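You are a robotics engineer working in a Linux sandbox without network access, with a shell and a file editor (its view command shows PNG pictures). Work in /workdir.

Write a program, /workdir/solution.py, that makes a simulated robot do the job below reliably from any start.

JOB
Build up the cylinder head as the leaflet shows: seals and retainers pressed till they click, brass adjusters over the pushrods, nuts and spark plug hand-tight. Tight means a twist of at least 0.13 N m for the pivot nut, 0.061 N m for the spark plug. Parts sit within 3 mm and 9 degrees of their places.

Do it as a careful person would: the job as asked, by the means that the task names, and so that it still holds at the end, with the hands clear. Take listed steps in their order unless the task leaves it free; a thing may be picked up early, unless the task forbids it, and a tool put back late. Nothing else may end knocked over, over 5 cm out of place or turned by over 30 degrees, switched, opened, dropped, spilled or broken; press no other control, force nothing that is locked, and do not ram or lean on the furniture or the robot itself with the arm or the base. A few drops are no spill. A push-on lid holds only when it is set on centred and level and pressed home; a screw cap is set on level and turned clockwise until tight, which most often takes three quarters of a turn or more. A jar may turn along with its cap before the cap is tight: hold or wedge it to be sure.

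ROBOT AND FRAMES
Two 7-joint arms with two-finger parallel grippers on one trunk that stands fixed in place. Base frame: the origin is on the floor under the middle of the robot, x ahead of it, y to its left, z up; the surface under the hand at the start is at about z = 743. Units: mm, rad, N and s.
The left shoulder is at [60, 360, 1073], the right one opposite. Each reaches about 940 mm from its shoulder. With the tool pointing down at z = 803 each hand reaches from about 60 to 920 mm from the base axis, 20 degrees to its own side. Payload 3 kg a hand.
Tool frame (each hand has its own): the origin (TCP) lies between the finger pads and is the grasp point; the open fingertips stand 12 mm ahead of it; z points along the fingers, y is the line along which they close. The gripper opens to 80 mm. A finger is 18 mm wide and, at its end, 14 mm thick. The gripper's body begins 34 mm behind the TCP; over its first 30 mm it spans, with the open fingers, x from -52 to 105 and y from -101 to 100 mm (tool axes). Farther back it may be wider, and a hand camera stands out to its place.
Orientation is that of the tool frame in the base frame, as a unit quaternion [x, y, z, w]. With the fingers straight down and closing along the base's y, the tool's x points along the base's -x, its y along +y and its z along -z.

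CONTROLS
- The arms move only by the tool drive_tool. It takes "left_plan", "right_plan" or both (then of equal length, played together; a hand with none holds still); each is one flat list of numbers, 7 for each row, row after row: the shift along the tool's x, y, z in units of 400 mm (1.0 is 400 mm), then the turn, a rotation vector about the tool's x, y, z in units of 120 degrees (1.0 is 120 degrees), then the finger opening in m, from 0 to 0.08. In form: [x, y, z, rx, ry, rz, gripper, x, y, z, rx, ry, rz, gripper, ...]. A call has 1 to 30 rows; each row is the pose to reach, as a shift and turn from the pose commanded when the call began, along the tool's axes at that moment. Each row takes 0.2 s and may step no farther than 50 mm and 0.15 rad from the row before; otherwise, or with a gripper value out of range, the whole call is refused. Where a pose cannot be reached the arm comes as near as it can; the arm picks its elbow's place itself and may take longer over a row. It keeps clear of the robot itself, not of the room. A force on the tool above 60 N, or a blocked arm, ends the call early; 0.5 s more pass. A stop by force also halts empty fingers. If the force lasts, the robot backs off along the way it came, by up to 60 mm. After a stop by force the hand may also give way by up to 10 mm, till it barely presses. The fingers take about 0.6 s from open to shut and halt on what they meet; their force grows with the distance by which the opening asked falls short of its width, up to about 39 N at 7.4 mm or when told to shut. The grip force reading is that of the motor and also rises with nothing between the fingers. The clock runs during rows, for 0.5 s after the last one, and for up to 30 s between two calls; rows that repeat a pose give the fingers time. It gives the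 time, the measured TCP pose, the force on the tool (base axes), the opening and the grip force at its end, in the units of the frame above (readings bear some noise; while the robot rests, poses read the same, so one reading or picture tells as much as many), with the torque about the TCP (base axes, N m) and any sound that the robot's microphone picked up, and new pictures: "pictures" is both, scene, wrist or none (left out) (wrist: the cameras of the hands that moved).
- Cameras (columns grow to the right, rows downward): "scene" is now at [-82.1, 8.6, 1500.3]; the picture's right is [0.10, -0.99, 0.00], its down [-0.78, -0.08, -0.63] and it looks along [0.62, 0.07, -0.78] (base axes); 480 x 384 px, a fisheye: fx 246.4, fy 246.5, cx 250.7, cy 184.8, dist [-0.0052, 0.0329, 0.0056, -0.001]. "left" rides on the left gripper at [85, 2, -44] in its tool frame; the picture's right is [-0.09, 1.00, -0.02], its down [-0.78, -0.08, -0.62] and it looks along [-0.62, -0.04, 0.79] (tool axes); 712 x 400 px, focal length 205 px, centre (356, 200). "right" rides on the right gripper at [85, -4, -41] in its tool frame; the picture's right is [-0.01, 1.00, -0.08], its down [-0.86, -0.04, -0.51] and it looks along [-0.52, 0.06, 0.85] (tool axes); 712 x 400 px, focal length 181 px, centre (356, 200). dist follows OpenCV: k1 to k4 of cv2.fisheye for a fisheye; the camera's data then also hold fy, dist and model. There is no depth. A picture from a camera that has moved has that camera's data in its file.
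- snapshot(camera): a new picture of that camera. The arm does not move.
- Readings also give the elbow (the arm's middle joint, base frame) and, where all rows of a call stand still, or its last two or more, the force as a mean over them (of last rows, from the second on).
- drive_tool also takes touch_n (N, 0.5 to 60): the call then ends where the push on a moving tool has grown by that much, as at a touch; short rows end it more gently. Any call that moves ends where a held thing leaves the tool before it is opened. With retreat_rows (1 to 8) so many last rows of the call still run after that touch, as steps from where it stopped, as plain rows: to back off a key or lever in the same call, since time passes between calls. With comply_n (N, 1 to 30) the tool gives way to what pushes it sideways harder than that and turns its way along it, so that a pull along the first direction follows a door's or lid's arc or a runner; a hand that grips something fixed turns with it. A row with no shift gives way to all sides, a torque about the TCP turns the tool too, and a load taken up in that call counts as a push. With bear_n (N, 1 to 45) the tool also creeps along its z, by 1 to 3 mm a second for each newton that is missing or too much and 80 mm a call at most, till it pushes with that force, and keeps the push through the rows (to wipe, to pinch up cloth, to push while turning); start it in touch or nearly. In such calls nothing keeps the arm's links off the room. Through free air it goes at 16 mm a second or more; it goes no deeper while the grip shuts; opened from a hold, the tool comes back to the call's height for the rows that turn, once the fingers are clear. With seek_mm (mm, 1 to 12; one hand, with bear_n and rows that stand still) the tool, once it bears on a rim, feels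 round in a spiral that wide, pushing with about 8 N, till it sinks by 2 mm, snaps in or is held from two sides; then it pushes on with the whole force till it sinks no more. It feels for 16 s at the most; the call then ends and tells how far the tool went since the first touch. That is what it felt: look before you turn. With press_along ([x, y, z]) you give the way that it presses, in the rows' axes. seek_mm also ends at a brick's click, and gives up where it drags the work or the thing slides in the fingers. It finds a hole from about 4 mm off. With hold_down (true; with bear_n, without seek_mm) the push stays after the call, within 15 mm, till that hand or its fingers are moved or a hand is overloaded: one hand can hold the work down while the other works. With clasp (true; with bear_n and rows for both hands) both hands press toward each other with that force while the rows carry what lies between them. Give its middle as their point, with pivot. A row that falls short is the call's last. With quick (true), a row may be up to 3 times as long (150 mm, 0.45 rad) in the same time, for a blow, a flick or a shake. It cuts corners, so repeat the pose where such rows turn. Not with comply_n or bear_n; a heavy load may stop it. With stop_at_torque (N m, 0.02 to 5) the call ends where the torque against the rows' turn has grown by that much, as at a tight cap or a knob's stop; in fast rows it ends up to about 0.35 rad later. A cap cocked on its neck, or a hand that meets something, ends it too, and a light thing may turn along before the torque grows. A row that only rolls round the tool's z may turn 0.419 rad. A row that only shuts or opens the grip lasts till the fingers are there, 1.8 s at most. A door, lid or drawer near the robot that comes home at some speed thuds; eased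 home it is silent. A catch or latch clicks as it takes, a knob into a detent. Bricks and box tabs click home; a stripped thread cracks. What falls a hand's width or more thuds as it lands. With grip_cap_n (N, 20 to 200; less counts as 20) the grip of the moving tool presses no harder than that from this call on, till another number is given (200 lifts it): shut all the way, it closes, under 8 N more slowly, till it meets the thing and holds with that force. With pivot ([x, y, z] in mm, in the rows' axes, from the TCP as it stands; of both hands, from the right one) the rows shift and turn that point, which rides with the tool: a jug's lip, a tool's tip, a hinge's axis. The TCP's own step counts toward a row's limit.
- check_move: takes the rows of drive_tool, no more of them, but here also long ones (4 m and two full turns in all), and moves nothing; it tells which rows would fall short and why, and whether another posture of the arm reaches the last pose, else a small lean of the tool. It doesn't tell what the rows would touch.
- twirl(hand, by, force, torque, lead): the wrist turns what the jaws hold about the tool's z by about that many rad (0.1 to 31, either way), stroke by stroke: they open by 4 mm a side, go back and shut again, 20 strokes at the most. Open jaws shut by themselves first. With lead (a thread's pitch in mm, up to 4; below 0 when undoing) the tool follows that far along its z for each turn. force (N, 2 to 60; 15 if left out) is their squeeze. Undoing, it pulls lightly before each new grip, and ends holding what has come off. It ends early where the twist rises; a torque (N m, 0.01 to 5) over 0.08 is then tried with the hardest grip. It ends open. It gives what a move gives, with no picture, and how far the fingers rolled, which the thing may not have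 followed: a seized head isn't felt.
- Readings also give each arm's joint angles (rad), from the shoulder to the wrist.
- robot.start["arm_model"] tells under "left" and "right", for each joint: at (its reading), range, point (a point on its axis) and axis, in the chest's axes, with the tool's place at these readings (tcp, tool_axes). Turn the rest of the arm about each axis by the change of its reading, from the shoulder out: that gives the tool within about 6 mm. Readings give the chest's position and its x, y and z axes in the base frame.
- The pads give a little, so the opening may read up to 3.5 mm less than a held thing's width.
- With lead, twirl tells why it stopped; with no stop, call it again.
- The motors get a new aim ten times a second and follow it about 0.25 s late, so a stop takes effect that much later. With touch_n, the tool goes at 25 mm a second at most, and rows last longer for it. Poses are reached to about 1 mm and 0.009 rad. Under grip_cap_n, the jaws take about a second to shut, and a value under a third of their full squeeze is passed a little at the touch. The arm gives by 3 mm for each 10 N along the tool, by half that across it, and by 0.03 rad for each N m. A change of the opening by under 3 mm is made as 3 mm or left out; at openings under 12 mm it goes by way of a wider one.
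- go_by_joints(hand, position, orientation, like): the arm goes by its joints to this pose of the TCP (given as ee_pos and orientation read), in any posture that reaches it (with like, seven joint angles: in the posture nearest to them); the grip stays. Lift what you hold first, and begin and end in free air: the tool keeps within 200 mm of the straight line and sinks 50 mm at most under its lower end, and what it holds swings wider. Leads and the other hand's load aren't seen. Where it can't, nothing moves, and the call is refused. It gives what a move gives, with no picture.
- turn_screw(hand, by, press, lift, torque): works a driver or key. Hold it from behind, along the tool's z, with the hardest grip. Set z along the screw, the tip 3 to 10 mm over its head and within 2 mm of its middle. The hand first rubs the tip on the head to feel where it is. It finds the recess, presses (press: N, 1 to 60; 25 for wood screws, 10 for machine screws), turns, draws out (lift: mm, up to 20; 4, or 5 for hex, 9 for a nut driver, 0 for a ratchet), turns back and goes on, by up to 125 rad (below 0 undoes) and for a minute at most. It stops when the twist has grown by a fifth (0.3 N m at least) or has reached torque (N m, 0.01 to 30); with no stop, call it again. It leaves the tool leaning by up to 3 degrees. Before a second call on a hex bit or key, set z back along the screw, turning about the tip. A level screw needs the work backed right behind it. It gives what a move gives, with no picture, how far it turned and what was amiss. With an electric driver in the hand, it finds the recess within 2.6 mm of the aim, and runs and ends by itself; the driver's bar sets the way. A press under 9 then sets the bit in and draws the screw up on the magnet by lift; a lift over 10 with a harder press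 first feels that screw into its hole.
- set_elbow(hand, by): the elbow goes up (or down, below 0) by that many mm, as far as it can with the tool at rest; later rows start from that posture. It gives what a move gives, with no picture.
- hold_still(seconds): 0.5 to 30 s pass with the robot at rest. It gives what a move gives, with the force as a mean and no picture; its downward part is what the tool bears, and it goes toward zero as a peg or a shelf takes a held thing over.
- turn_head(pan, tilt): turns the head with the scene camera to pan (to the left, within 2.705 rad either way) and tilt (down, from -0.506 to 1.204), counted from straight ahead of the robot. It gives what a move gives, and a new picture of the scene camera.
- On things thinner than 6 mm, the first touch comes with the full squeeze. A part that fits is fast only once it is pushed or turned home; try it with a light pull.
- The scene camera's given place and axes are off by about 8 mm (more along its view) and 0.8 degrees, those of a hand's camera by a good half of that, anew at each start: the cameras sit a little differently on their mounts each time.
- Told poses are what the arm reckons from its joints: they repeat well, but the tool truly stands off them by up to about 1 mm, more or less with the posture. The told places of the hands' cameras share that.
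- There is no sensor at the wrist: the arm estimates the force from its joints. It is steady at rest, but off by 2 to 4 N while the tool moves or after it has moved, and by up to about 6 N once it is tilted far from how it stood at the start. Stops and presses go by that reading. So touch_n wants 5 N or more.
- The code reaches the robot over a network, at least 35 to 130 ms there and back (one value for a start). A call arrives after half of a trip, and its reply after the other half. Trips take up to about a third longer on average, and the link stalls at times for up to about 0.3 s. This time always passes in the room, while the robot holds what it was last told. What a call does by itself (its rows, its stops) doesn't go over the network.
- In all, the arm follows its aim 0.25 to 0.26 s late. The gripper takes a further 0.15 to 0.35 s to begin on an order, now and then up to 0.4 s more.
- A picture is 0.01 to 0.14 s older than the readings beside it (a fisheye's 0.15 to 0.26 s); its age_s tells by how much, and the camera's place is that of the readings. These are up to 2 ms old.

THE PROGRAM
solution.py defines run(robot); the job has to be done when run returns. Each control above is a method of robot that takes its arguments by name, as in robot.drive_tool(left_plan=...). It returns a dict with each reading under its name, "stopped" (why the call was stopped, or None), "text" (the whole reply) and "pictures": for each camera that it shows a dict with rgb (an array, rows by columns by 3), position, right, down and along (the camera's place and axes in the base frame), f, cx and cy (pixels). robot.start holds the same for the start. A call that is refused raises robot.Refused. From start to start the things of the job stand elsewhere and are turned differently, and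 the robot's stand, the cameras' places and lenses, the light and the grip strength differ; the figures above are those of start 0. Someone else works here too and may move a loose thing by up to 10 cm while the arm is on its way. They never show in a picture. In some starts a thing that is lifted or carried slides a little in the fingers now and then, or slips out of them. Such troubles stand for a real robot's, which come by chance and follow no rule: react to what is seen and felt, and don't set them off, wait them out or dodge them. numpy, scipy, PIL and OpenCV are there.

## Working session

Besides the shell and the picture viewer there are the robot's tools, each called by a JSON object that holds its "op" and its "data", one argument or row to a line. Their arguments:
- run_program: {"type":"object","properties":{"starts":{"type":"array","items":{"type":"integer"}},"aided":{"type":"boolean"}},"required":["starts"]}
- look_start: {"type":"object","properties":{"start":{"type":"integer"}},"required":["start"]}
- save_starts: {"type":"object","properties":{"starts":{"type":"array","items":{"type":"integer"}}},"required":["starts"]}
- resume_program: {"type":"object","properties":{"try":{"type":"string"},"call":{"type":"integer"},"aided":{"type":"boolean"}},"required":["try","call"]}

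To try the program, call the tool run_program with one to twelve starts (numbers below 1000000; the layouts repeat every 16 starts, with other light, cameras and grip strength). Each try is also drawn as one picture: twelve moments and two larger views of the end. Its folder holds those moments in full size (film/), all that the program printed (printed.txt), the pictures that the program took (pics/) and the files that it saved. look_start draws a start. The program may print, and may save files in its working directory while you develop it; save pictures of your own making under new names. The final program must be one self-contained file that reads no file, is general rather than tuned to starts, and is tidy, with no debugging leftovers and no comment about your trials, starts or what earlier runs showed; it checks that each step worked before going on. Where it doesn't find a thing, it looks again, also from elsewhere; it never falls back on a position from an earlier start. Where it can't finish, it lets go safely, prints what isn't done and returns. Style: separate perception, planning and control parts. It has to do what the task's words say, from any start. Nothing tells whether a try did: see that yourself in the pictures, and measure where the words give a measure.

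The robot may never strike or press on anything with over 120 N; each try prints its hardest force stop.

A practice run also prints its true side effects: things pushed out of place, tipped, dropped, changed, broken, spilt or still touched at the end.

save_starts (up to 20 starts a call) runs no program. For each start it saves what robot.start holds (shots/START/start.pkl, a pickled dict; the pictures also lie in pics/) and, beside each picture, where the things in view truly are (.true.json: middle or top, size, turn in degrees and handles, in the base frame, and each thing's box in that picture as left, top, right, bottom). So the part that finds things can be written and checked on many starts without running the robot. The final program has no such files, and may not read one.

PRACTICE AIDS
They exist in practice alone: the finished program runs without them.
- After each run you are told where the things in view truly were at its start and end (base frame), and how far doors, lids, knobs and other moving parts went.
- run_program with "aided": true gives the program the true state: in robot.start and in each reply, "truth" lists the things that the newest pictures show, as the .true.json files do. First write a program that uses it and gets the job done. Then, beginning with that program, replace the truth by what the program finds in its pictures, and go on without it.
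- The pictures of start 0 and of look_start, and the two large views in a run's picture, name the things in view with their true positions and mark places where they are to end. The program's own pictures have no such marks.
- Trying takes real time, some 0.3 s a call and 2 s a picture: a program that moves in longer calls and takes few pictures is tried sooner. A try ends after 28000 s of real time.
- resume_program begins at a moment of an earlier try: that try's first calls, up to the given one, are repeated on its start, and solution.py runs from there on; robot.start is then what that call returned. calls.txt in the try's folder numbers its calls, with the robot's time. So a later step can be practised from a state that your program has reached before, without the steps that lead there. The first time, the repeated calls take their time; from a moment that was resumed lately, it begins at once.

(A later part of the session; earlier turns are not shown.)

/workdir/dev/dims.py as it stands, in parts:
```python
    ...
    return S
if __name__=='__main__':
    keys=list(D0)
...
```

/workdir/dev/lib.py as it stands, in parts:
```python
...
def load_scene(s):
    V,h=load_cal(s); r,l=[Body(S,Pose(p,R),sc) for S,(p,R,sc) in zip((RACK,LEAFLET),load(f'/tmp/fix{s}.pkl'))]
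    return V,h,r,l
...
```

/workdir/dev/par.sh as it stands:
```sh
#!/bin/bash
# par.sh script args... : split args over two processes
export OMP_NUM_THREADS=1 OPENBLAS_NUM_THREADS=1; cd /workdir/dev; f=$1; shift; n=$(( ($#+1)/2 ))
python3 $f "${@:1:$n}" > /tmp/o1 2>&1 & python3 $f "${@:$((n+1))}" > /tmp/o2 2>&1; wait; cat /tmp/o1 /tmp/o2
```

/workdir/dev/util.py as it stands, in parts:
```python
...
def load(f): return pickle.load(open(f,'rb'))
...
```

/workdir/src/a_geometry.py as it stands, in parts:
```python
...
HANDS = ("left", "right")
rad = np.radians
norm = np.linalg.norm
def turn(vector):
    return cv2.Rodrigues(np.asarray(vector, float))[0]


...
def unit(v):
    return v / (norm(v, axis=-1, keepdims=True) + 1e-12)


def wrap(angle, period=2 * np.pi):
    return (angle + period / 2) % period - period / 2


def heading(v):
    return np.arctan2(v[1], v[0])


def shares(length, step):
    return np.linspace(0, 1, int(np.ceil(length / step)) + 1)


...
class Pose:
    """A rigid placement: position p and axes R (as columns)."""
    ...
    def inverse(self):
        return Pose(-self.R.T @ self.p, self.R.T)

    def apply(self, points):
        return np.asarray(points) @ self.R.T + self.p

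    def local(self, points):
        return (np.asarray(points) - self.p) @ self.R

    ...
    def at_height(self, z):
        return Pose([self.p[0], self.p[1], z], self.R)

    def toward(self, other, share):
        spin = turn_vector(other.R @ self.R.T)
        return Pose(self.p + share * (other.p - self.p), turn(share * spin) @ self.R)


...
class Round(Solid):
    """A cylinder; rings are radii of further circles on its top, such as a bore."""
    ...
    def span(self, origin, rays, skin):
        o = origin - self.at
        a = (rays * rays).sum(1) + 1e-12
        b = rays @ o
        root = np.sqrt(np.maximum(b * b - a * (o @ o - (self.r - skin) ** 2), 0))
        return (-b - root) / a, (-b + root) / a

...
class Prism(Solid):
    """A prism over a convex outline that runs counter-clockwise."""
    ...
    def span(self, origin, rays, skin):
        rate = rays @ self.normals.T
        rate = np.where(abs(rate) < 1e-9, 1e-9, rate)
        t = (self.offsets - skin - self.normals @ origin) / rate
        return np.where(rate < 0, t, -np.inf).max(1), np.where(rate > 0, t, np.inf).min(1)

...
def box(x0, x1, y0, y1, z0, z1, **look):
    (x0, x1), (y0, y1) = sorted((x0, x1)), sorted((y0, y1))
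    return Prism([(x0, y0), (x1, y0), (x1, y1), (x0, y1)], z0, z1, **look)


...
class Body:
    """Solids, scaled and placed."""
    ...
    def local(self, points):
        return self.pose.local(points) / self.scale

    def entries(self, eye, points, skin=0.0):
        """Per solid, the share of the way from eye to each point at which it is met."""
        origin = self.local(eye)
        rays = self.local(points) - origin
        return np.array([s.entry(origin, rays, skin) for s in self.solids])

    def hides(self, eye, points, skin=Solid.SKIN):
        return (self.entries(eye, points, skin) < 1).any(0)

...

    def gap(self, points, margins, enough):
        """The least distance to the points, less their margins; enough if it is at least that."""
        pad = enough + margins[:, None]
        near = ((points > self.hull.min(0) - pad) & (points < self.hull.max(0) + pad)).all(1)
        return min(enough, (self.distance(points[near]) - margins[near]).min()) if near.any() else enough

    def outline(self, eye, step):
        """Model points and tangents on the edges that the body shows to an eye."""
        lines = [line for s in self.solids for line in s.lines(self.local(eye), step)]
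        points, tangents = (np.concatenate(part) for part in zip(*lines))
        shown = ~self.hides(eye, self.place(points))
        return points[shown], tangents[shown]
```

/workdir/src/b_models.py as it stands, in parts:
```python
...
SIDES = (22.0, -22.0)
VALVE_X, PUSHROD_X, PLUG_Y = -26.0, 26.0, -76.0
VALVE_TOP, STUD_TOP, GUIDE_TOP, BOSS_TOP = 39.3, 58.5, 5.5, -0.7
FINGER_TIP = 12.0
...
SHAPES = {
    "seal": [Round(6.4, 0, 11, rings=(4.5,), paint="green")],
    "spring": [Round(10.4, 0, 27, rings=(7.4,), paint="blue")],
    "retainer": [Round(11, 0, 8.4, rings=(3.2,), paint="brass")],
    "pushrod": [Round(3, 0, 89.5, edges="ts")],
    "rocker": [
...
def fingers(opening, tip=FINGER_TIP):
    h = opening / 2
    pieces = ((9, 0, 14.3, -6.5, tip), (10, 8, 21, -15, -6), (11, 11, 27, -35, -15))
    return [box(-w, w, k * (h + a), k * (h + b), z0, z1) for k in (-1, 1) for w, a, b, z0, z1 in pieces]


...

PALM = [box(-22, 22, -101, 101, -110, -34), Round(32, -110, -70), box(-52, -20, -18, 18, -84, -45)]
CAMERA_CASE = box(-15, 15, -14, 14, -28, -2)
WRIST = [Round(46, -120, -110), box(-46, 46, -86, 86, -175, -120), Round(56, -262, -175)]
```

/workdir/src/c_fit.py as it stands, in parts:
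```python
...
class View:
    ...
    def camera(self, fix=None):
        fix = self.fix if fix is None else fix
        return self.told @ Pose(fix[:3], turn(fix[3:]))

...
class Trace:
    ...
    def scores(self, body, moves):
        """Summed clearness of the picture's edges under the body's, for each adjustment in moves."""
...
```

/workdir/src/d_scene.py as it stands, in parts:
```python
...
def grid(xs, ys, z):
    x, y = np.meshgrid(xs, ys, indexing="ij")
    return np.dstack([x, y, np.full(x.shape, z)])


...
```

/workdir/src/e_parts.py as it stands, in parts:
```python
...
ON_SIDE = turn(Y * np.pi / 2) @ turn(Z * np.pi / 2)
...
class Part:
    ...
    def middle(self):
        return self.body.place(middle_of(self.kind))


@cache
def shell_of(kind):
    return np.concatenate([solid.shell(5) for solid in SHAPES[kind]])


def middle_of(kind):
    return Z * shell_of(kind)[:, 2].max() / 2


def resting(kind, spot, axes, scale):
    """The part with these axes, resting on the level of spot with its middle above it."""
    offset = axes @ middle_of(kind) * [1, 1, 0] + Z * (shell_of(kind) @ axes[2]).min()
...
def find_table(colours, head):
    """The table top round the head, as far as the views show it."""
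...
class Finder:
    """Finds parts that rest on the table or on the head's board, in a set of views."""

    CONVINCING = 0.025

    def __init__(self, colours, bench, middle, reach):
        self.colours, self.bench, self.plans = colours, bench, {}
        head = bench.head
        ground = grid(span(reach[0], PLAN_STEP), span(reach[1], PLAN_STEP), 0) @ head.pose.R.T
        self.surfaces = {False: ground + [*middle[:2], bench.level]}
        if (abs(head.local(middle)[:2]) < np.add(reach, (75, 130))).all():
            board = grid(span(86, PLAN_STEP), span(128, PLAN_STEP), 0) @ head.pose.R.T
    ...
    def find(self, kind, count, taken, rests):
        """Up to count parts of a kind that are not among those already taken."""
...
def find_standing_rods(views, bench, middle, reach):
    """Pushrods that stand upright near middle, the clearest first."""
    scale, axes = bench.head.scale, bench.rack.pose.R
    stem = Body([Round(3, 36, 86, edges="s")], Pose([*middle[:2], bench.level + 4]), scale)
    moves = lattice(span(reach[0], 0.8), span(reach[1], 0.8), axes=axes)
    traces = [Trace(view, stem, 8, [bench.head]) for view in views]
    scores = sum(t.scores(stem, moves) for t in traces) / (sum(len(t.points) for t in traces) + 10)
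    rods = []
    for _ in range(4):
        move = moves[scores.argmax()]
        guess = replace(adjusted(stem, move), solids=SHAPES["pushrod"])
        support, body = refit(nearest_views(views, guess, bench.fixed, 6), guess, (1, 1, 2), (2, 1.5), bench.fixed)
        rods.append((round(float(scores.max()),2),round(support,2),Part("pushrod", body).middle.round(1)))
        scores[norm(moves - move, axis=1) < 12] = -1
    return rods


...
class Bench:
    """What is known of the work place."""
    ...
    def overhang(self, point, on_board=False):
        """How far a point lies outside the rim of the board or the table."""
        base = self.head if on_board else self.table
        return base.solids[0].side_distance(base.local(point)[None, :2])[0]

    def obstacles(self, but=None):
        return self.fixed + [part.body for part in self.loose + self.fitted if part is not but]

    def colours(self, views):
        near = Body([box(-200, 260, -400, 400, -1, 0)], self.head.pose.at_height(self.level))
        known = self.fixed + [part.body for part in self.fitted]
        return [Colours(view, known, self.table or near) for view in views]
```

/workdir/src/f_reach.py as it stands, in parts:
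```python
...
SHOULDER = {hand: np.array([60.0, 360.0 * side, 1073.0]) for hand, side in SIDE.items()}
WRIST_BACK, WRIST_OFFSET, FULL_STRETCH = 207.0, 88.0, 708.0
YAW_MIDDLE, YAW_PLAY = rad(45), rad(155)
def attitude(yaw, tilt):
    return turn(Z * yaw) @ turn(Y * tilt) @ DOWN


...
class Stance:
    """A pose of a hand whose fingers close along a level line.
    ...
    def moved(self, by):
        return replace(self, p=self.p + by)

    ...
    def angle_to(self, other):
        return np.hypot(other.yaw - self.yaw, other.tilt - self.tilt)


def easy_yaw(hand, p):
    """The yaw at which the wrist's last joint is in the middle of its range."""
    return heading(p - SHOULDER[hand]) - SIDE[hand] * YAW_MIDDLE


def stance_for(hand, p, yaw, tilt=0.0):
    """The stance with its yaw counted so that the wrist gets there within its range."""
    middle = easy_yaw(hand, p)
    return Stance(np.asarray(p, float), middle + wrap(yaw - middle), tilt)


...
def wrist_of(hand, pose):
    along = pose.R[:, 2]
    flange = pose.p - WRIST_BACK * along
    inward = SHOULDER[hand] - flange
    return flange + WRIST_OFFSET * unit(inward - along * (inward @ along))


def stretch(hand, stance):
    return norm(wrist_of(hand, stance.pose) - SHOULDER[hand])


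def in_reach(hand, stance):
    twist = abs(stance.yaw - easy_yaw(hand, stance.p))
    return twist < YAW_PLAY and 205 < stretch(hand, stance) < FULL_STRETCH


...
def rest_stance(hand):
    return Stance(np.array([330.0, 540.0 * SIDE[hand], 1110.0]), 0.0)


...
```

View /workdir/start0/pics/000_scene.png

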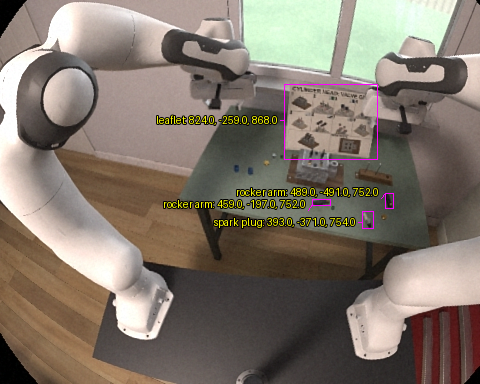

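```bash
cd /workdir; mkdir -p keep; cp /tmp/cal*.pkl /tmp/fix*.pkl keep/; cp -r src keep/src_v0
python3 - <<'E'
import re
p='src/b_models.py'; s=open(p).read()
s=s.replace("PALM = [box(-22, 22, -101, 101, -110, -34), Round(32, -110, -70), box(-52, -20, -18, 18, -84, -45)]",
"""PALM = [box(-18, 18, -101, 101, -42, -34), box(-20.5, 20.5, -102, 102, -52, -42),
        box(-23, 23, -103, 103, -110, -52), Round(27, -80, -62), Round(32, -110, -80),
        box(-52, -20, -18, 18, -84, -46)]""")
open(p,'w').write(s)
p='src/a_geometry.py'; s=open(p).read()
a=s.index("    def gap(self"); b=s.index("    def outline(self")
s=s[:a]+s[b:]
open(p,'w').write(s)
p='src/e_parts.py'; s=open(p).read()
s=re.sub(r"        self.log=.*\n","",s)
s=s.replace('''        rods.append((round(float(scores.max()),2),round(support,2),Part("pushrod", body).middle.round(1)))
        scores[norm(moves - move, axis=1) < 12] = -1''','''        rods += [Part("pushrod", body)] * int(support > 0.4)
        scores[norm(moves - move, axis=1) < 16] = -1''')
s=s.replace("CONVINCING = 0.025","CONVINCING = 0.04")
s=s.replace('''        return self.body.place(middle_of(self.kind))
''','''        return self.body.place(middle_of(self.kind))

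    @property
    def shell(self):
        return self.body.place(shell_of(self.kind))

    @property
    def lying(self):
        return abs(self.body.pose.R[2, 2]) < 0.5

    def carried(self, pose):
        """The part moved by a pose; this also takes a held part between tool and base frame."""
        return Part(self.kind, replace(self.body, pose=pose @ self.body.pose))
''',1)
open(p,'w').write(s)
E
cat > src/g_plan.py <<'E'
# ======================================================================================
# Planning: room and routes
# ======================================================================================

SNUG, TIGHT, ROOMY, WIDE = 1, 2, 6, 16
LOW_CARRY = 45.0


class Relief:
    """The height of whatever stands highest, on a millimetre grid over the bench."""

    HALF = np.array([520, 760])

    def __init__(self, bench, but=None):
        self.frame, self.level, self.grown = bench.head.pose.at_height(0), bench.level, {}
        self.heights = np.full(2 * self.HALF, self.level, np.float32)
        for body in bench.obstacles(but):
            xs, ys = (np.arange(cells.min() - 1, cells.max() + 2) for cells in self.cells(body.hull))
            ground = self.frame.apply(grid(xs - self.HALF[0], ys - self.HALF[1], self.level))
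            entry = body.entries(body.pose.at_height(self.level + 1e5).p, ground.reshape(-1, 3)).min(0)
            tops = self.level + 1e5 * (1 - np.minimum(entry, 1)).reshape(len(xs), len(ys))
            self.heights[np.ix_(xs, ys)] = np.maximum(self.heights[np.ix_(xs, ys)], tops)

    def cells(self, points):
        cells = np.rint(self.frame.local(points)[:, :2]).astype(int) + self.HALF
        return tuple(np.clip(cells, 1, 2 * self.HALF - 2).T)

    def headroom(self, points, margin):
        """How far the points could sink before one comes on anything within margin beside it."""
        if margin not in self.grown:
            self.grown[margin] = cv2.dilate(self.heights, np.ones((2 * margin + 1,) * 2, np.uint8))
        return (points[:, 2] - self.grown[margin][self.cells(points)]).min()


@cache
def finger_points(opening):
    return np.concatenate([solid.shell(4.5) for solid in fingers(opening, FINGER_TIP - 1)])


def hand_points(camera):
    """Points on the palm, the wrist and the camera with its stalk, in the tool frame."""
    case = camera.apply(CAMERA_CASE.shell(6))
    stalk = np.linspace((35, 0, -92), case.mean(0), 12)[:, None] + 9 * np.r_[np.eye(3), -np.eye(3)]
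    shells = [s.shell(6) for s in PALM] + [s.shell(14) for s in WRIST]
    return np.concatenate([case, stalk.reshape(-1, 3), *shells])


def steps_along(way, length=14.0, angle=0.12):
    """Stances along a way, with both its ends."""
    return [way[0]] + [a.toward(b, share) for a, b in zip(way, way[1:])
                       for share in shares(max(norm(b.p - a.p) / length, a.angle_to(b) / angle), 1.0)[1:]]


class Room:
    """Tells how much room a hand and its load have on the bench as it is, but for one part."""

    FOREARM = Round(70, -75, 0).shell(20)

    def __init__(self, bench, cameras, but=None):
        self.relief = Relief(bench, but)
        self.bodies = {hand: hand_points(camera) for hand, camera in cameras.items()}

    def headrooms(self, hand, stance, opening, margin, held=None):
        pose = stance.pose
        yield self.relief.headroom(pose.apply(finger_points(round(opening))), margin)
        for thinning in (23, 1):
            yield self.relief.headroom(pose.apply(self.bodies[hand][::thinning]), margin) - min(margin, ROOMY)
        yield self.relief.headroom(wrist_of(hand, pose) + self.FOREARM, WIDE)
        if held:
            yield self.relief.headroom(pose.apply(held.shell), margin)

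    def admits(self, hand, stance, opening, margin, rise=0.0, held=None):
        """Whether the hand can come straight down to a stance from rise above it."""
        return (all(room >= 0 for room in self.headrooms(hand, stance, opening, margin, held))
                and in_reach(hand, stance) and in_reach(hand, stance.moved(Z * rise)))

    def safe_height(self, hand, stance, opening, held):
        """The lowest height at which the hand may travel through the place of a stance."""
        lowest = stance.pose.apply(held.shell if held else [Z * FINGER_TIP])[:, 2].min()
        spare = min(self.headrooms(hand, stance, opening, WIDE, held)) - WIDE
        return stance.p[2] - min(spare, lowest - self.relief.level - LOW_CARRY)

    def route(self, hand, a, b, opening, held=None):
        """Stances from a up, across and down to b, or None. A load stays low while it can."""
        middle = a.toward(b, 0.5)
        inward = unit((SHOULDER[hand] - middle.p) * [1, 1, 0])
        for detour in ([], [middle.moved(110 * inward)], [middle.moved(220 * inward)], [middle.moved(-110 * inward)]):
            path = steps_along([a, *detour, b])
            heights = np.array([self.safe_height(hand, s, opening, held) for s in path])
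            low, high = max(a.p[2], heights[0] + 2), max(a.p[2], b.p[2], heights.max())
            start = path[max(np.argmax(heights > low) - 2, 0)] if held and not detour else a
            way = [s.at_height(min(low, high)) for s in (a, start)] + [s.at_height(high) for s in (start, *detour, b)]
            if all(in_reach(hand, s, slack=8) for s in steps_along(way)):
                return [*way, b]
        return None


E
cat > src/g_ways.py <<'E'
# ======================================================================================
# Planning: how each part gets to its place
# ======================================================================================


@dataclass(frozen=True)
class Thread:
    pitch: float
    torque: float  # N m, well over what counts as tight and short of where the pads slip
    tips: float  # lowest height of the fingertips while they turn


@dataclass(frozen=True)
class Fitting:
    """How a kind of part is held and where it goes; heights are of its underside, in the head frame."""

    width: float  # between the fingers
    tips: float  # height of the fingertips on the upright part
    spots: tuple
    mouth: float  # where it first meets its stem or bore
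    seated: float  # where it ends when it has been set in
    final: float
    steepest: float = 19.0  # tilt of the hand, in degrees, with which it may be set in
    clicks: bool = False
    thread: Thread = None


def both_sides(x):
    return tuple((x, y) for y in SIDES)


# In the leaflet's order.
FITTINGS = {
    "seal": Fitting(12.8, 4.0, both_sides(VALVE_X), VALVE_TOP, 3.1, 3.1, clicks=True),
    "spring": Fitting(20.8, 12.0, both_sides(VALVE_X), VALVE_TOP, -0.3, -0.3),
    "retainer": Fitting(22.0, 0.3, both_sides(VALVE_X), VALVE_TOP, 26.4, 26.4, clicks=True),
    "pushrod": Fitting(6.0, 72.0, both_sides(PUSHROD_X), GUIDE_TOP, -50.5, -50.5, 56.0),
    "rocker": Fitting(16.0, 1.0, both_sides(0.0), STUD_TOP, 36.9, 36.9, 33.0),
    "nut": Fitting(14.0, 3.5, both_sides(0.0), STUD_TOP, 53.6, 48.0, thread=Thread(1.0, 0.25, 56.7)),
    "plug": Fitting(13.0, 45.0, ((0.0, PLUG_Y),), BOSS_TOP, -5.8, -13.4, 56.0, thread=Thread(1.25, 0.14, 36.0)),
}
LOOK_RISE, HOVER, RELEASE = 50.0, 5.0, 7.5
STROKE = 16.0


@dataclass(frozen=True)
class Grasp:
    hand: str
    stance: Stance
    width: float
    opening: float
    held: Part  # in the tool frame


def seated_part(head, kind, spot, height):
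    return Part(kind, Body(SHAPES[kind], Pose(head.place([*spot, height]), head.pose.R), head.scale))


def upright_tilt(held):
    """The hand's tilt at which the part in it stands upright."""
    axis = held.body.pose.R[:, 2]
    return np.arctan2(axis[0], -axis[2]) if abs(axis[1]) < 0.5 else np.pi


def holding_at(hand, held, origin, yaw, tilt):
    """The stance that brings the held part's origin to a point."""
    return stance_for(hand, origin - attitude(yaw, tilt) @ held.body.pose.p, yaw, tilt)


def seat_stance(hand, held, head, spot, yaw):
    """The stance near a yaw that holds a part upright on its seat, a rocker pointing at the pushrod."""
    tilt = upright_tilt(held)
    if held.kind == "rocker":
        yaw = heading(head.pose.R[:, 0]) - heading(attitude(0, tilt) @ held.body.pose.R[:, 0])
    return holding_at(hand, held, head.place([*spot, FITTINGS[held.kind].seated]), yaw, tilt)


def strain(hand, stance):
    """A cost for stances near the limits of the arm."""
    twist, length = abs(stance.yaw - easy_yaw(hand, stance.p)), stretch(hand, stance)
    return max(twist - 2.2, 0) + max(length - 660, 0) / 40 + max(260 - length, 0) / 60


def grip_lines(part):
    """(cost, centre, yaw, width) of the level lines along which fingers can close on a part."""
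    body, axes = part.body, part.body.pose.R
    width, along = FITTINGS[part.kind].width * body.scale, heading(axes[:, 0])
    if part.kind == "rocker":
        width = np.ptp(part.shell @ np.cross(Z, axes[:, 0]))
        lines = [(abs(x) / 8, part.middle + x * axes[:, 0], 0, width) for x in (0, -8, 8, -14, 16)]
        lines.append((3.0, part.middle, 90, np.ptp(part.shell @ axes[:, 0])))
    elif part.lying:
        along, hold = heading(axes[:, 2]), {"plug": 47.0, "pushrod": 76.0}.get(part.kind)
        lines = [(0.0, body.place(Z * hold) if hold else part.middle, 0, width)]
        lines.append((3.0, part.middle, 90, np.ptp(part.shell @ axes[:, 2])))
    else:
        askew = {a: abs(wrap(a, 60)) * (part.kind == "nut") for a in range(0, 180, 10)}
        lines = [(askew[a] / 10 + abs(x) / 3, part.middle + turn(Z * (along + rad(a))) @ X * x, a, width)
                 for a in askew for x in (0, -4, 4) if askew[a] < 25]
    return [(cost, centre, along + rad(a + half), width)
            for cost, centre, a, width in lines for half in (0, 180) if width < 76]


def ways_to_grip(part, tilts):
    """(cost, stance, width) of the grips on a resting part."""
    tips = part.shell[:, 2].min() + (0.8 if part.lying else FITTINGS[part.kind].tips * part.body.scale)
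    for (cost, centre, yaw, width), degrees in itertools.product(grip_lines(part), tilts):
        tilt = rad(degrees)
        tcp = centre + turn(Z * yaw) @ X * 6 * np.sin(tilt) * (not part.lying)
        height = tips + FINGER_TIP * np.cos(tilt) + 8 * abs(np.sin(tilt))
        yield cost + abs(degrees) / 10, Stance(tcp, yaw, tilt).at_height(height), width


class Planner:
    """Plans the handling of one part among all the other things."""

    TILTS = (0, -6, 6, -12, 12, -18, 18, -24, 24, 32, 38, 45)

    def __init__(self, bench, cameras, part=None, active=None):
        self.bench, self.cameras, self.active = bench, cameras, active
        self.room = Room(bench, cameras, but=part)
        self.facing = heading(bench.head.pose.R[:, 0])

    def in_sight(self, hand, stance, part):
        eye, top = stance.pose.apply(self.cameras[hand].p), part.middle * [1, 1, 0] + Z * part.shell[:, 2].max()
        return not any(body.hides(eye, top[None]).any() for body in self.bench.fixed)

    def grasps(self, part, tilts=TILTS, margins=(ROOMY, TIGHT)):
        """Feasible grasps of a resting part: roomy and easy ones, and those of the active hand, first."""
        options = []
        for (cost, grip, width), hand in itertools.product(ways_to_grip(part, tilts), HANDS):
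            stance = stance_for(hand, grip.p, grip.yaw, grip.tilt)
            if in_reach(hand, stance):
                cost += strain(hand, stance) + 0.15 * abs(stance.yaw - self.facing) + 0.3 * (hand != self.active)
                options += [(cost + 1.5 * (margin == TIGHT), hand, stance, width, margin) for margin in margins]
        for _, hand, stance, width, margin in sorted(options, key=lambda option: option[0]):
            opening = min(width + (9 if margin == TIGHT else 18), 80.0)
            if (self.room.admits(hand, stance, opening, margin, LOOK_RISE)
                    and self.in_sight(hand, stance.moved(Z * LOOK_RISE), part)):
                yield Grasp(hand, stance, width, opening, part.carried(stance.pose.inverse()))

    def seatings(self, hand, held, spot):
        """Feasible stances in which the hand holds a part seated at a spot of the head."""
        head, fitting = self.bench.head, FITTINGS[held.kind]
        yaws = self.facing + rad(np.arange(0, 360, 360 if held.kind == "rocker" else 15))
        stances = [seat_stance(hand, held, head, spot, yaw) for yaw in yaws]
        options = [(strain(hand, s) + 0.5 * abs(s.yaw - self.facing) + extra, s, margin)
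                   for s in stances for extra, margin in ((0, ROOMY), (0.1 + abs(s.tilt), SNUG))]
        rise = (fitting.mouth - fitting.seated) * head.scale + HOVER
        for _, stance, margin in sorted(options, key=lambda option: option[0]):
            if self.room.admits(hand, stance, fitting.width * head.scale + RELEASE, margin, rise):
                yield stance

    def direct_ways(self, part, spot, margins=(ROOMY, TIGHT)):
        """Pairs of a grasp and a seating with which a part goes straight to its place."""
        fitting, hopeless = FITTINGS[part.kind], set()
        tilts = [t for t in self.TILTS if abs(t - 90 * part.lying) <= fitting.steepest]
        for grasp in self.grasps(part, tilts, margins):
            tilt, held = round(np.degrees(upright_tilt(grasp.held))), grasp.held.body.pose
            key = grasp.hand, tilt, round(held.p[0]), part.kind == "rocker" and held.R[0, 0] > 0
            if abs(tilt) <= fitting.steepest and grasp.width < 30 and key not in hopeless:
                seatings = list(itertools.islice(self.seatings(grasp.hand, grasp.held, spot), 3))
                yield from ((grasp, seating) for seating in seatings)
                if not seatings:
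                    hopeless.add(key)

    def free_spots(self):
        """Bare spots well within the table, those that suit both hands first."""
        head, disc = self.bench.head, Round(40, 0, 1).shell(12)
        spots = head.pose.at_height(self.bench.level + 1).apply(grid(span(200, 40), span(320, 40), 0)).reshape(-1, 3)
        spots = [s for s in spots if self.bench.overhang(s) < -50 and self.room.relief.headroom(s + disc, WIDE) > 0]
        return sorted(spots, key=lambda s: max(norm(s - shoulder) for shoulder in SHOULDER.values()))

    def relay_ways(self, part, spot):
        """Pairs of a grasp and a stance that sets the part down where it can be gripped better."""
        tried, spots = set(), self.free_spots()[:8]
        for grasp in self.grasps(part):
            key = grasp.hand, round(grasp.stance.tilt, 2), round(grasp.width)
            for place, degrees in itertools.product(spots * (key not in tried), (0, 45, -45, 90, -90, 135, -135, 180)):
                stance = self.set_down_stance(grasp.hand, grasp.held, place, self.facing + rad(degrees), grasp.stance.tilt)
                if (self.room.admits(grasp.hand, stance, grasp.opening, ROOMY, LOOK_RISE) and strain(grasp.hand, stance) < 0.2
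                        and any(self.direct_ways(grasp.held.carried(stance.pose), spot, [ROOMY]))):
                    yield grasp, stance
                    break
            else:
                tried.add(key)

    def set_down_stance(self, hand, held, place, yaw, tilt):
        turned = held.carried(Pose(R=attitude(yaw, tilt)))
        stance = stance_for(hand, place - turned.middle, yaw, tilt)
        return stance.at_height(self.bench.level - turned.shell[:, 2].min())

    def rake_stroke(self, part, hand, rod):
        """Two stances between which a held pushrod nudges a part toward where it can be gripped."""
        outline = part.shell * [1, 1, 0] + Z * (part.shell[:, 2].min() + 4)
        outline += 0.15 * (part.middle - outline) * [1, 1, 0]
        directions = [turn(Z * (self.facing + rad(degrees))) @ X for degrees in range(0, 360, 15)]
        strokes = [(d, self.stroke_along(part, d, hand, rod)) for d in directions]
        for distance in range(10, 260, 10):
            strokes = [(d, s) for d, s in strokes if s and self.room.relief.headroom(outline + distance * d, 0) > 0]
            for direction, stroke in strokes:
                if (in_reach(hand, stroke[0].moved(distance * direction))
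                        and any(self.grasps(part.carried(Pose(distance * direction)), [0], [ROOMY]))):
                    return stroke
        return None

    def stroke_along(self, part, direction, hand, rod):
        track = part.middle - np.outer(np.arange(50), direction)
        behind = track[np.argmax(part.body.distance(track) > 6)] * [1, 1, 0] + Z * (part.shell[:, 2].min() + 2)
        stances = [holding_at(hand, rod, behind, self.facing + rad(d), upright_tilt(rod)) for d in range(0, 360, 15)]
        stances.sort(key=lambda s: strain(hand, s) + 0.15 * abs(s.yaw - self.facing))
        for margin, start in itertools.product((ROOMY, TIGHT), stances):
            stroke = start, start.moved((STROKE + 3) * direction)
            if (all(self.room.admits(hand, s, 6, margin, 30) and self.room.admits(hand, s, 6, SNUG, held=rod) for s in stroke)
                    and self.in_sight(hand, stroke[1].moved(30 * Z), part.carried(Pose(STROKE * direction)))):
                return stroke
        return None


E
python3 - <<'E'
p='/workdir/src/f_reach.py'; s=open(p).read()
s=s.replace('''def in_reach(hand, stance):
    twist = abs(stance.yaw - easy_yaw(hand, stance.p))
    return twist < YAW_PLAY and 205 < stretch(hand, stance) < FULL_STRETCH''','''def in_reach(hand, stance, slack=0.0):
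    twist = abs(stance.yaw - easy_yaw(hand, stance.p))
    return twist < YAW_PLAY + slack / 100 and 205 - slack < stretch(hand, stance) < FULL_STRETCH + slack''')
open(p,'w').write(s)
E
cat > dev/t9.py <<'E'
from lib import *
def load_bench(s):
    V,h,r,l=load_scene(s); b=Bench(h,r,l); f=f'/tmp/bench{s}.pkl'
    if not os.path.exists(f):
        C=b.colours(V); b.table=find_table(C,h); F=Finder(C,b,h.pose.p,(300,520))
        for k in ('plug','rocker','spring','retainer','seal','nut'): b.loose+=F.find(k,1 if k=='plug' else 2,b.loose,[ON_SIDE if k=='plug' else np.eye(3)])
        b.loose+=find_standing_rods(V,b,r.pose.p,(45,120))[:2]
        pickle.dump((b.table.solids[0].corners,b.table.pose.p,b.table.pose.R,[(p.kind,p.body.pose.p,p.body.pose.R) for p in b.loose]),open(f,'wb'))
    c,p,R,L=load(f); b.table=Body([Prism(c,-1,0)],Pose(p,R)); b.loose=[Part(k,Body(SHAPES[k],Pose(p,R),h.scale)) for k,p,R in L]
    return b,{v.hand:v.tool.inverse()@v.camera() for v in V[:2]}
if __name__=='__main__':
  for s in map(int,sys.argv[1:]):
    b,cams=load_bench(s); act='right'; out=[]; f=heading(b.head.pose.R[:,0]); print(s,len(b.loose),end=': ')
    rodp=[p for p in b.loose if p.kind=='pushrod'][0]; rod=next(Planner(b,cams,rodp,act).grasps(rodp))
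    D=lambda g,st:'%s%.0f/%.0f>%.0f'%(g.hand[0].upper(),np.degrees(g.stance.yaw-f),np.degrees(g.stance.tilt),np.degrees(st.yaw-f))+('*' if g.opening<g.width+10 else '')+('W' if g.width>30 else '')
    for k,F in FITTINGS.items():
        for spot,p in zip(F.spots,[p for p in b.loose if p.kind==k]):
            t=time.time(); P=Planner(b,cams,p,act); w=next(P.direct_ways(p,spot),None)
            if w:
                act=w[0].hand; o=k[:3]+' '+D(*w)
                if not P.room.route(act,w[0].stance,w[1],w[0].width,w[0].held) or not P.room.route(act,rest_stance(act),w[0].stance,40): o+=' NOROUTE'
            else:
                w=next(P.relay_ways(p,spot),None); o='[%s %s '%(k[:3],b.head.local(p.middle)[:2].round())
                if w: o+='relay '+D(*w)+str(b.head.local(w[1].p)[:2].round())+']'
                else:
                    st=P.rake_stroke(p,rod.hand,rod.held); o+='NONE]' if not st else 'rake %s yaw %.0f dir %.0f]'%(rod.hand,np.degrees(st[0].yaw-f),np.degrees(heading(st[1].p-st[0].p)-f))
            dt=time.time()-t; out.append(o+(' (%.0fs)'%dt if dt>1.5 else ''))
            b.loose.remove(p); b.fitted.append(seated_part(b.head,k,spot,F.final))
    print(', '.join(out))
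E
dev/par.sh t9.py 0 33 18 3 4 5 38 7 8 9 10 11 12 13 14
```

```text
0 13: sea R110/6>135, sea R20/0>-0, spr R0/0>-30, spr R0/0>30, ret R0/0>-0, ret R0/0>-0, pus R-1/0>-0, pus R-1/0>-0, [roc [-143.  -48.] relay R21/0>0W[-161.  161.]], roc R10/0>180, nut R-20/0>0, nut R32/0>-0, plu R25/38>0
33 13: sea R0/0>0, sea R0/0>0, spr R0/0>0, spr R10/12>180, ret R0/0>0, [ret [111.  38.] rake right yaw -30 dir 90] (2s), pus R-2/0>0, pus R-2/0>0, roc R-15/0>-0, roc R96/0>180, nut R71/0>0, nut L-102/0>-0, [plu [ 105. -368.] relay R-1/0>0[-167.    0.]]
18 13: sea L-90/-6>0*, sea R90/0>0*, spr R0/0>0, spr R0/0>0, ret L-90/-12>0, ret L0/0>0, pus R5/0>0, pus R5/0>0, roc L-83/0>-0, roc L39/0>-0, nut L-1/0>-0, nut L-15/0>-0, [plu [ 107. -309.] relay R72/0>0*[-169.   -0.]]
3 13: sea R0/0>-0, sea R0/-12>0, spr L0/0>0, spr L0/0>-0, ret R10/0>-0, ret R0/0>0, pus R4/0>0, pus R4/0>-0, roc R23/0>-0, roc R-28/0>180, [nut [ 71. 112.] rake right yaw 15 dir 30], nut L22/0>-0, plu R4/38>0
4 13: sea R0/0>-0, sea L-90/-18>-0 NOROUTE, spr R110/6>-0*, spr R0/0>-0, ret R0/0>-0, ret R0/0>-0, pus R-3/0>-0, pus R-3/0>-0, roc R-42/0>0, roc R-48/0>-0, nut R-19/0>-0, nut R3/0>-0, plu R-1/38>15
5 13: sea R0/0>0, sea R0/0>0, spr R0/0>0, spr L0/0>-0, [ret [ 90. -19.] rake right yaw -45 dir -75], ret R40/0>0, pus R-3/0>0, pus R-3/0>0, roc R99/0>0, roc R-17/0>180, nut R24/0>0, nut R17/0>0, plu R-37/38>0*
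38 13: sea R0/0>-0, sea R0/18>180*, spr R0/0>-0, spr R0/0>0, ret R0/0>-0, ret R0/0>0, pus R4/0>-0, pus R4/0>0, roc R5/-12>180, roc R7/24>180* NOROUTE, nut R-49/0>0, nut R-18/0>0, plu R-75/38>15
7 13: sea R0/0>-0, sea L-10/-18>-0, spr L-90/-6>0, spr L0/0>0, ret L0/0>-0, ret R170/0>-0, pus R-2/0>-0, pus R-2/0>-0, roc R20/0>180, roc R85/0>180, nut R46/0>-0, nut R16/0>-0, [plu [   2. -288.] rake right yaw -0 dir 180]
8 13: sea R0/0>0, sea R0/0>0, spr L0/0>0, spr L0/0>-0, ret L0/0>0, ret L0/-12>0 NOROUTE, pus R-1/0>0, pus R-1/0>0, roc R75/0>0, roc R-61/0>0, nut R-1/0>0, nut L-18/0>-0, plu R197/38>0
9 13: sea R0/0>0, sea L0/0>0, spr L-0/0>0, spr L0/0>0, ret L0/0>0, ret R20/-6>0, pus R-4/0>0, pus R-4/0>0, roc R-61/0>180, roc L72/0>-180, nut L24/0>-0, [nut [83. -1.] NONE], plu R-49/38>0
10 13: sea R0/0>-0, sea R0/0>-0, spr R0/0>-30, spr L-70/0>30, ret L0/0>0, [ret [ -80. -384.] NONE] (6s), pus R4/0>-0, pus R4/0>-0, roc R-47/0>0, roc L-80/0>-180, nut L-16/0>-0, nut R25/0>-0, plu R-29/38>-0
11 13: sea L0/0>0, sea L0/0>0, spr L-40/0>0, spr L0/0>0, ret L0/0>0, ret L0/0>0, pus L-30/-6>-0 NOROUTE, pus L0/0>-0, roc L-36/0>-180, roc R103/24>180*, nut L-19/0>-0, nut L-119/0>0, [plu [ 126. -303.] relay R161/18>-0*W[-154. -154.]]
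12 13: sea L0/0>0, sea L0/0>-0, spr L0/0>0, spr L0/0>-0, ret L0/0>0, ret R0/0>-0, pus R4/-12>15, pus R4/-6>-0, roc L20/0>-0, roc R9/0>-0, nut L-0/0>-0, nut R98/0>-0, plu R187/38>15
13 13: [sea [82. 25.] NONE], sea L0/0>-0, spr L0/0>-0, spr L0/0>-0, ret L0/0>-0, ret L0/0>-0, pus R-4/0>-0, pus R-4/0>-0, roc R58/0>-0, roc L-17/12>-180, nut L14/-12>-0, nut L-25/0>-0, plu L-122/38>15
14 13: sea R0/0>-0, sea R0/0>-0, spr R0/0>-0, spr R0/0>-0, ret R0/0>-0, ret R-50/0>-0, pus R-0/0>0, pus R-0/0>0, roc R10/0>-0, roc L39/0>-180, nut R-18/0>0, nut R26/0>0, [plu [ 109. -286.] relay R44/0>-0[-163.  113.]]
```

```bash
cd /workdir/dev; cat > /tmp/a.py <<'E'
import sys; sys.path.insert(0,'/workdir/dev')
from t9 import *
for s,k,xy in ((9,'nut',(83,-1)),(13,'seal',(82,25)),(10,'retainer',(-80,-384)),(3,'nut',(71,112)),(7,'plug',(2,-288))):
    b,cams=load_bench(s); f=heading(b.head.pose.R[:,0])
    p=min(b.loose,key=lambda p:norm(b.head.local(p.middle)[:2]-xy))
    print(s,k,'scale',round(b.head.scale,3),'base',p.middle,'lvl',b.level,'bottom',p.shell[:,2].min(),'facing',np.degrees(f).round(),'leaf',b.head.local(b.leaflet.pose.p),np.degrees(heading(b.leaflet.pose.R[:,0])-f).round(),'axis',np.degrees(heading(p.body.pose.R[:,2])-f).round())
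    print('  stretch',[round(stretch(h,Stance(p.middle+10*Z,0))) for h in HANDS],[round(stretch(h,Stance(p.middle+80*Z,0))) for h in HANDS],'near',[(q.kind,b.head.local(q.middle)[:2].round()) for q in b.loose if q is not p and norm((q.middle-p.middle)[:2])<90])
    rodp=[p for p in b.loose if p.kind=='pushrod'][0]; rod=next(Planner(b,cams,rodp,'right').grasps(rodp)); print('  rod',rodp.middle,[round(stretch(h,Stance(rodp.middle+40*Z,0))) for h in HANDS])
    P=Planner(b,cams,p,'right')
    for d in (-90,90):
        dd=turn(Z*(f+rad(d)))@X; behind=(p.middle-dd*14)*[1,1,0]+Z*(p.shell[:,2].min()+2)
        print('  dir',d,P.stroke_along(p,dd,rod.hand,rod.held) is not None,[(y,[round(x) for x in list(P.room.headrooms(rod.hand,st,6,2,rod.held))[2::2]],int(in_reach(rod.hand,st)),int(P.in_sight(rod.hand,st.moved(30*Z),p))) for y in range(0,360,45) for st in [holding_at(rod.hand,rod.held,behind,f+rad(y),0)]])
E
python3 /tmp/a.py
```

```text
9 nut scale 0.955 base [674.381 144.996 740.913] lvl 734.7794789798597 bottom 734.705847156031 facing 14.0 leaf [148.295 -98.553 -82.25 ] -2.0 axis -14.0
  stretch [575, 717] [565, 709] near []
  rod [ 702.804 -125.494  780.91 ] [719, 598]
  dir -90 False [(0, [-7, 2], 0, 0), (45, [36, 2], 0, 1), (90, [-20, 2], 0, 1), (135, [31, 2], 0, 1), (180, [43, 2], 0, 1), (225, [36, 2], 0, 1), (270, [-20, 2], 0, 1), (315, [31, 2], 0, 0)]
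  dir 90 False [(0, [-7, 2], 1, 0), (45, [31, 2], 1, 1), (90, [-20, 2], 1, 1), (135, [36, 2], 1, 1), (180, [43, 2], 1, 1), (225, [31, 2], 0, 1), (270, [-20, 2], 0, 1), (315, [36, 2], 1, 0)]
13 seal scale 1.059 base [667.445 163.626 744.367] lvl 738.778602659751 bottom 738.5444613383489 facing 14.0 leaf [146.698 -70.955 -82.303] -4.0 axis -14.0
  stretch [562, 723] [552, 715] near []
  rod [ 691.972 -138.515  790.398] [718, 583]
  dir -90 False [(0, [-3, 2], 0, 0), (45, [-15, 2], 0, 0), (90, [-27, 2], 0, 1), (135, [-19, 2], 0, 1), (180, [41, 2], 0, 1), (225, [35, 2], 0, 1), (270, [-27, 2], 0, 1), (315, [-19, 2], 0, 0)]
  dir 90 False [(0, [-5, 2], 0, 0), (45, [35, 2], 0, 0), (90, [-27, 2], 0, 1), (135, [29, 2], 0, 1), (180, [41, 2], 0, 1), (225, [35, 2], 0, 1), (270, [-27, 2], 0, 1), (315, [29, 2], 0, 0)]
10 retainer scale 0.996 base [ 468.915 -479.615  744.96 ] lvl 742.435950785784 bottom 740.7770803999209 facing -4.0 leaf [125.955 -19.28  -82.498] 3.0 axis 4.0
  stretch [853, 356] [847, 341] near [('nut', array([   5., -377.]))]
  rod [ 598.044 -377.045  790.284] [825, 452]
  dir -90 True [(0, [116, 0], 1, 1), (45, [116, 0], 1, 1), (90, [85, 0], 1, 1), (135, [116, 0], 1, 1), (180, [116, 0], 1, 1), (225, [116, 0], 0, 1), (270, [85, 0], 1, 1), (315, [116, 0], 1, 1)]
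  dir 90 True [(0, [116, 0], 1, 1), (45, [116, 0], 1, 1), (90, [103, 0], 1, 1), (135, [116, 0], 1, 1), (180, [116, 0], 1, 1), (225, [116, 0], 0, 1), (270, [103, 0], 1, 1), (315, [116, 0], 1, 1)]
3 nut scale 0.959 base [712.017   8.06  745.993] lvl 739.70987869815 bottom 739.757512338451 facing -4.0 leaf [147.61  -54.999 -82.165] 4.0 axis 4.0
  stretch [662, 670] [654, 662] near []
  rod [ 658.607 -366.895  785.726] [855, 512]
  dir -90 False [(0, [49, 2], 1, 1), (45, [13, 2], 1, 1), (90, [41, 2], 1, 1), (135, [36, 2], 1, 1), (180, [43, 2], 1, 1), (225, [78, 2], 1, 1), (270, [41, 2], 0, 1), (315, [36, 2], 1, 1)]
  dir 90 False [(0, [49, -16], 1, 1), (45, [-8, -16], 1, 1), (90, [45, -16], 1, 1), (135, [-20, -16], 1, 1), (180, [46, -16], 1, 1), (225, [48, -16], 1, 1), (270, [45, -16], 0, 1), (315, [-20, -16], 1, 1)]
7 plug scale 1.019 base [ 586.874 -448.201  749.398] lvl 738.2696290554827 bottom 738.9029721039068 facing -8.0 leaf [153.87  -13.82  -81.932] -8.0 axis 76.0
  stretch [883, 459] [878, 448] near [('pushrod', array([  38., -267.])), ('pushrod', array([  39., -217.]))]
  rod [ 626.834 -432.359  788.557] [887, 485]
  dir -90 True [(0, [36, 3], 1, 1), (45, [36, 3], 1, 1), (90, [24, 3], 1, 1), (135, [24, 3], 1, 1), (180, [79, 3], 1, 1), (225, [88, 3], 0, 1), (270, [24, 3], 1, 1), (315, [24, 3], 1, 1)]
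  dir 90 True [(0, [88, 3], 1, 1), (45, [36, 3], 1, 1), (90, [88, 3], 1, 1), (135, [24, 3], 1, 1), (180, [88, 3], 1, 1), (225, [59, 3], 0, 1), (270, [88, 3], 1, 1), (315, [24, 3], 1, 1)]
```

```bash
cd /workdir/dev; cat > /tmp/a.py <<'E'
import sys; sys.path.insert(0,'/workdir/dev')
from t9 import *
for s,k in ((4,'seal'),(38,'rocker'),(8,'retainer'),(11,'pushrod')):
  b,cams=load_bench(s); f=heading(b.head.pose.R[:,0])
  for p,spot in zip([p for p in b.loose if p.kind==k],FITTINGS[k].spots):
    P=Planner(b,cams,p,'left'); g,st=next(P.direct_ways(p,spot)); h=g.hand
    for a,c,held in ((g.stance,st,g.held),(rest_stance(h),g.stance,None)):
        if not P.room.route(h,a,c,30,held):
            path=steps_along([a,c]); H=[P.room.safe_height(h,q,30,held) for q in path]
            print(s,k,h,held is not None,a.p,c.p,np.round(H)[::3],[round(stretch(h,q.at_height(max(a.p[2],max(H))))) for q in path[::3]],stretch(h,c))
E
python3 /tmp/a.py
```

```text
4 seal left False [ 330.  540. 1110.] [754.761 -49.688 759.961] [799. 799. 799. 799. 799. 799. 799. 799. 799. 799. 799. 799. 799. 799. 799. 799. 799. 799. 799. 799.] [340, 339, 342, 347, 355, 366, 379, 394, 412, 432, 454, 478, 503, 530, 558, 588, 619, 651, 685, 719] 706.7773391134704
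38 rocker right False [ 330. -540. 1110.] [ 741.155 -257.722  753.237] [795. 795. 795. 795. 795. 795. 807. 844. 863. 899. 899. 899. 893. 845. 817.] [340, 355, 373, 394, 417, 442, 468, 495, 523, 552, 582, 612, 642, 672, 702] 683.5799663072903
8 retainer left False [ 330.  540. 1110.] [875.357 277.146 751.694] [795. 795. 795. 795. 795. 795. 795. 795. 795. 795. 795. 795. 795. 795. 795. 795. 795. 795.] [340, 351, 365, 381, 398, 417, 438, 459, 483, 507, 532, 558, 584, 611, 639, 667, 696, 725] 704.1736178803488
11 pushrod left False [ 330.  540. 1110.] [739.111 -67.769 827.96 ] [793. 793. 793. 793. 793. 793. 793. 793. 793. 793. 809. 836. 854. 890. 872. 872. 812. 860. 861. 823.] [340, 341, 344, 351, 361, 373, 388, 406, 426, 447, 471, 496, 522, 550, 578, 608, 638, 669, 700, 732] 695.6002276458993
```

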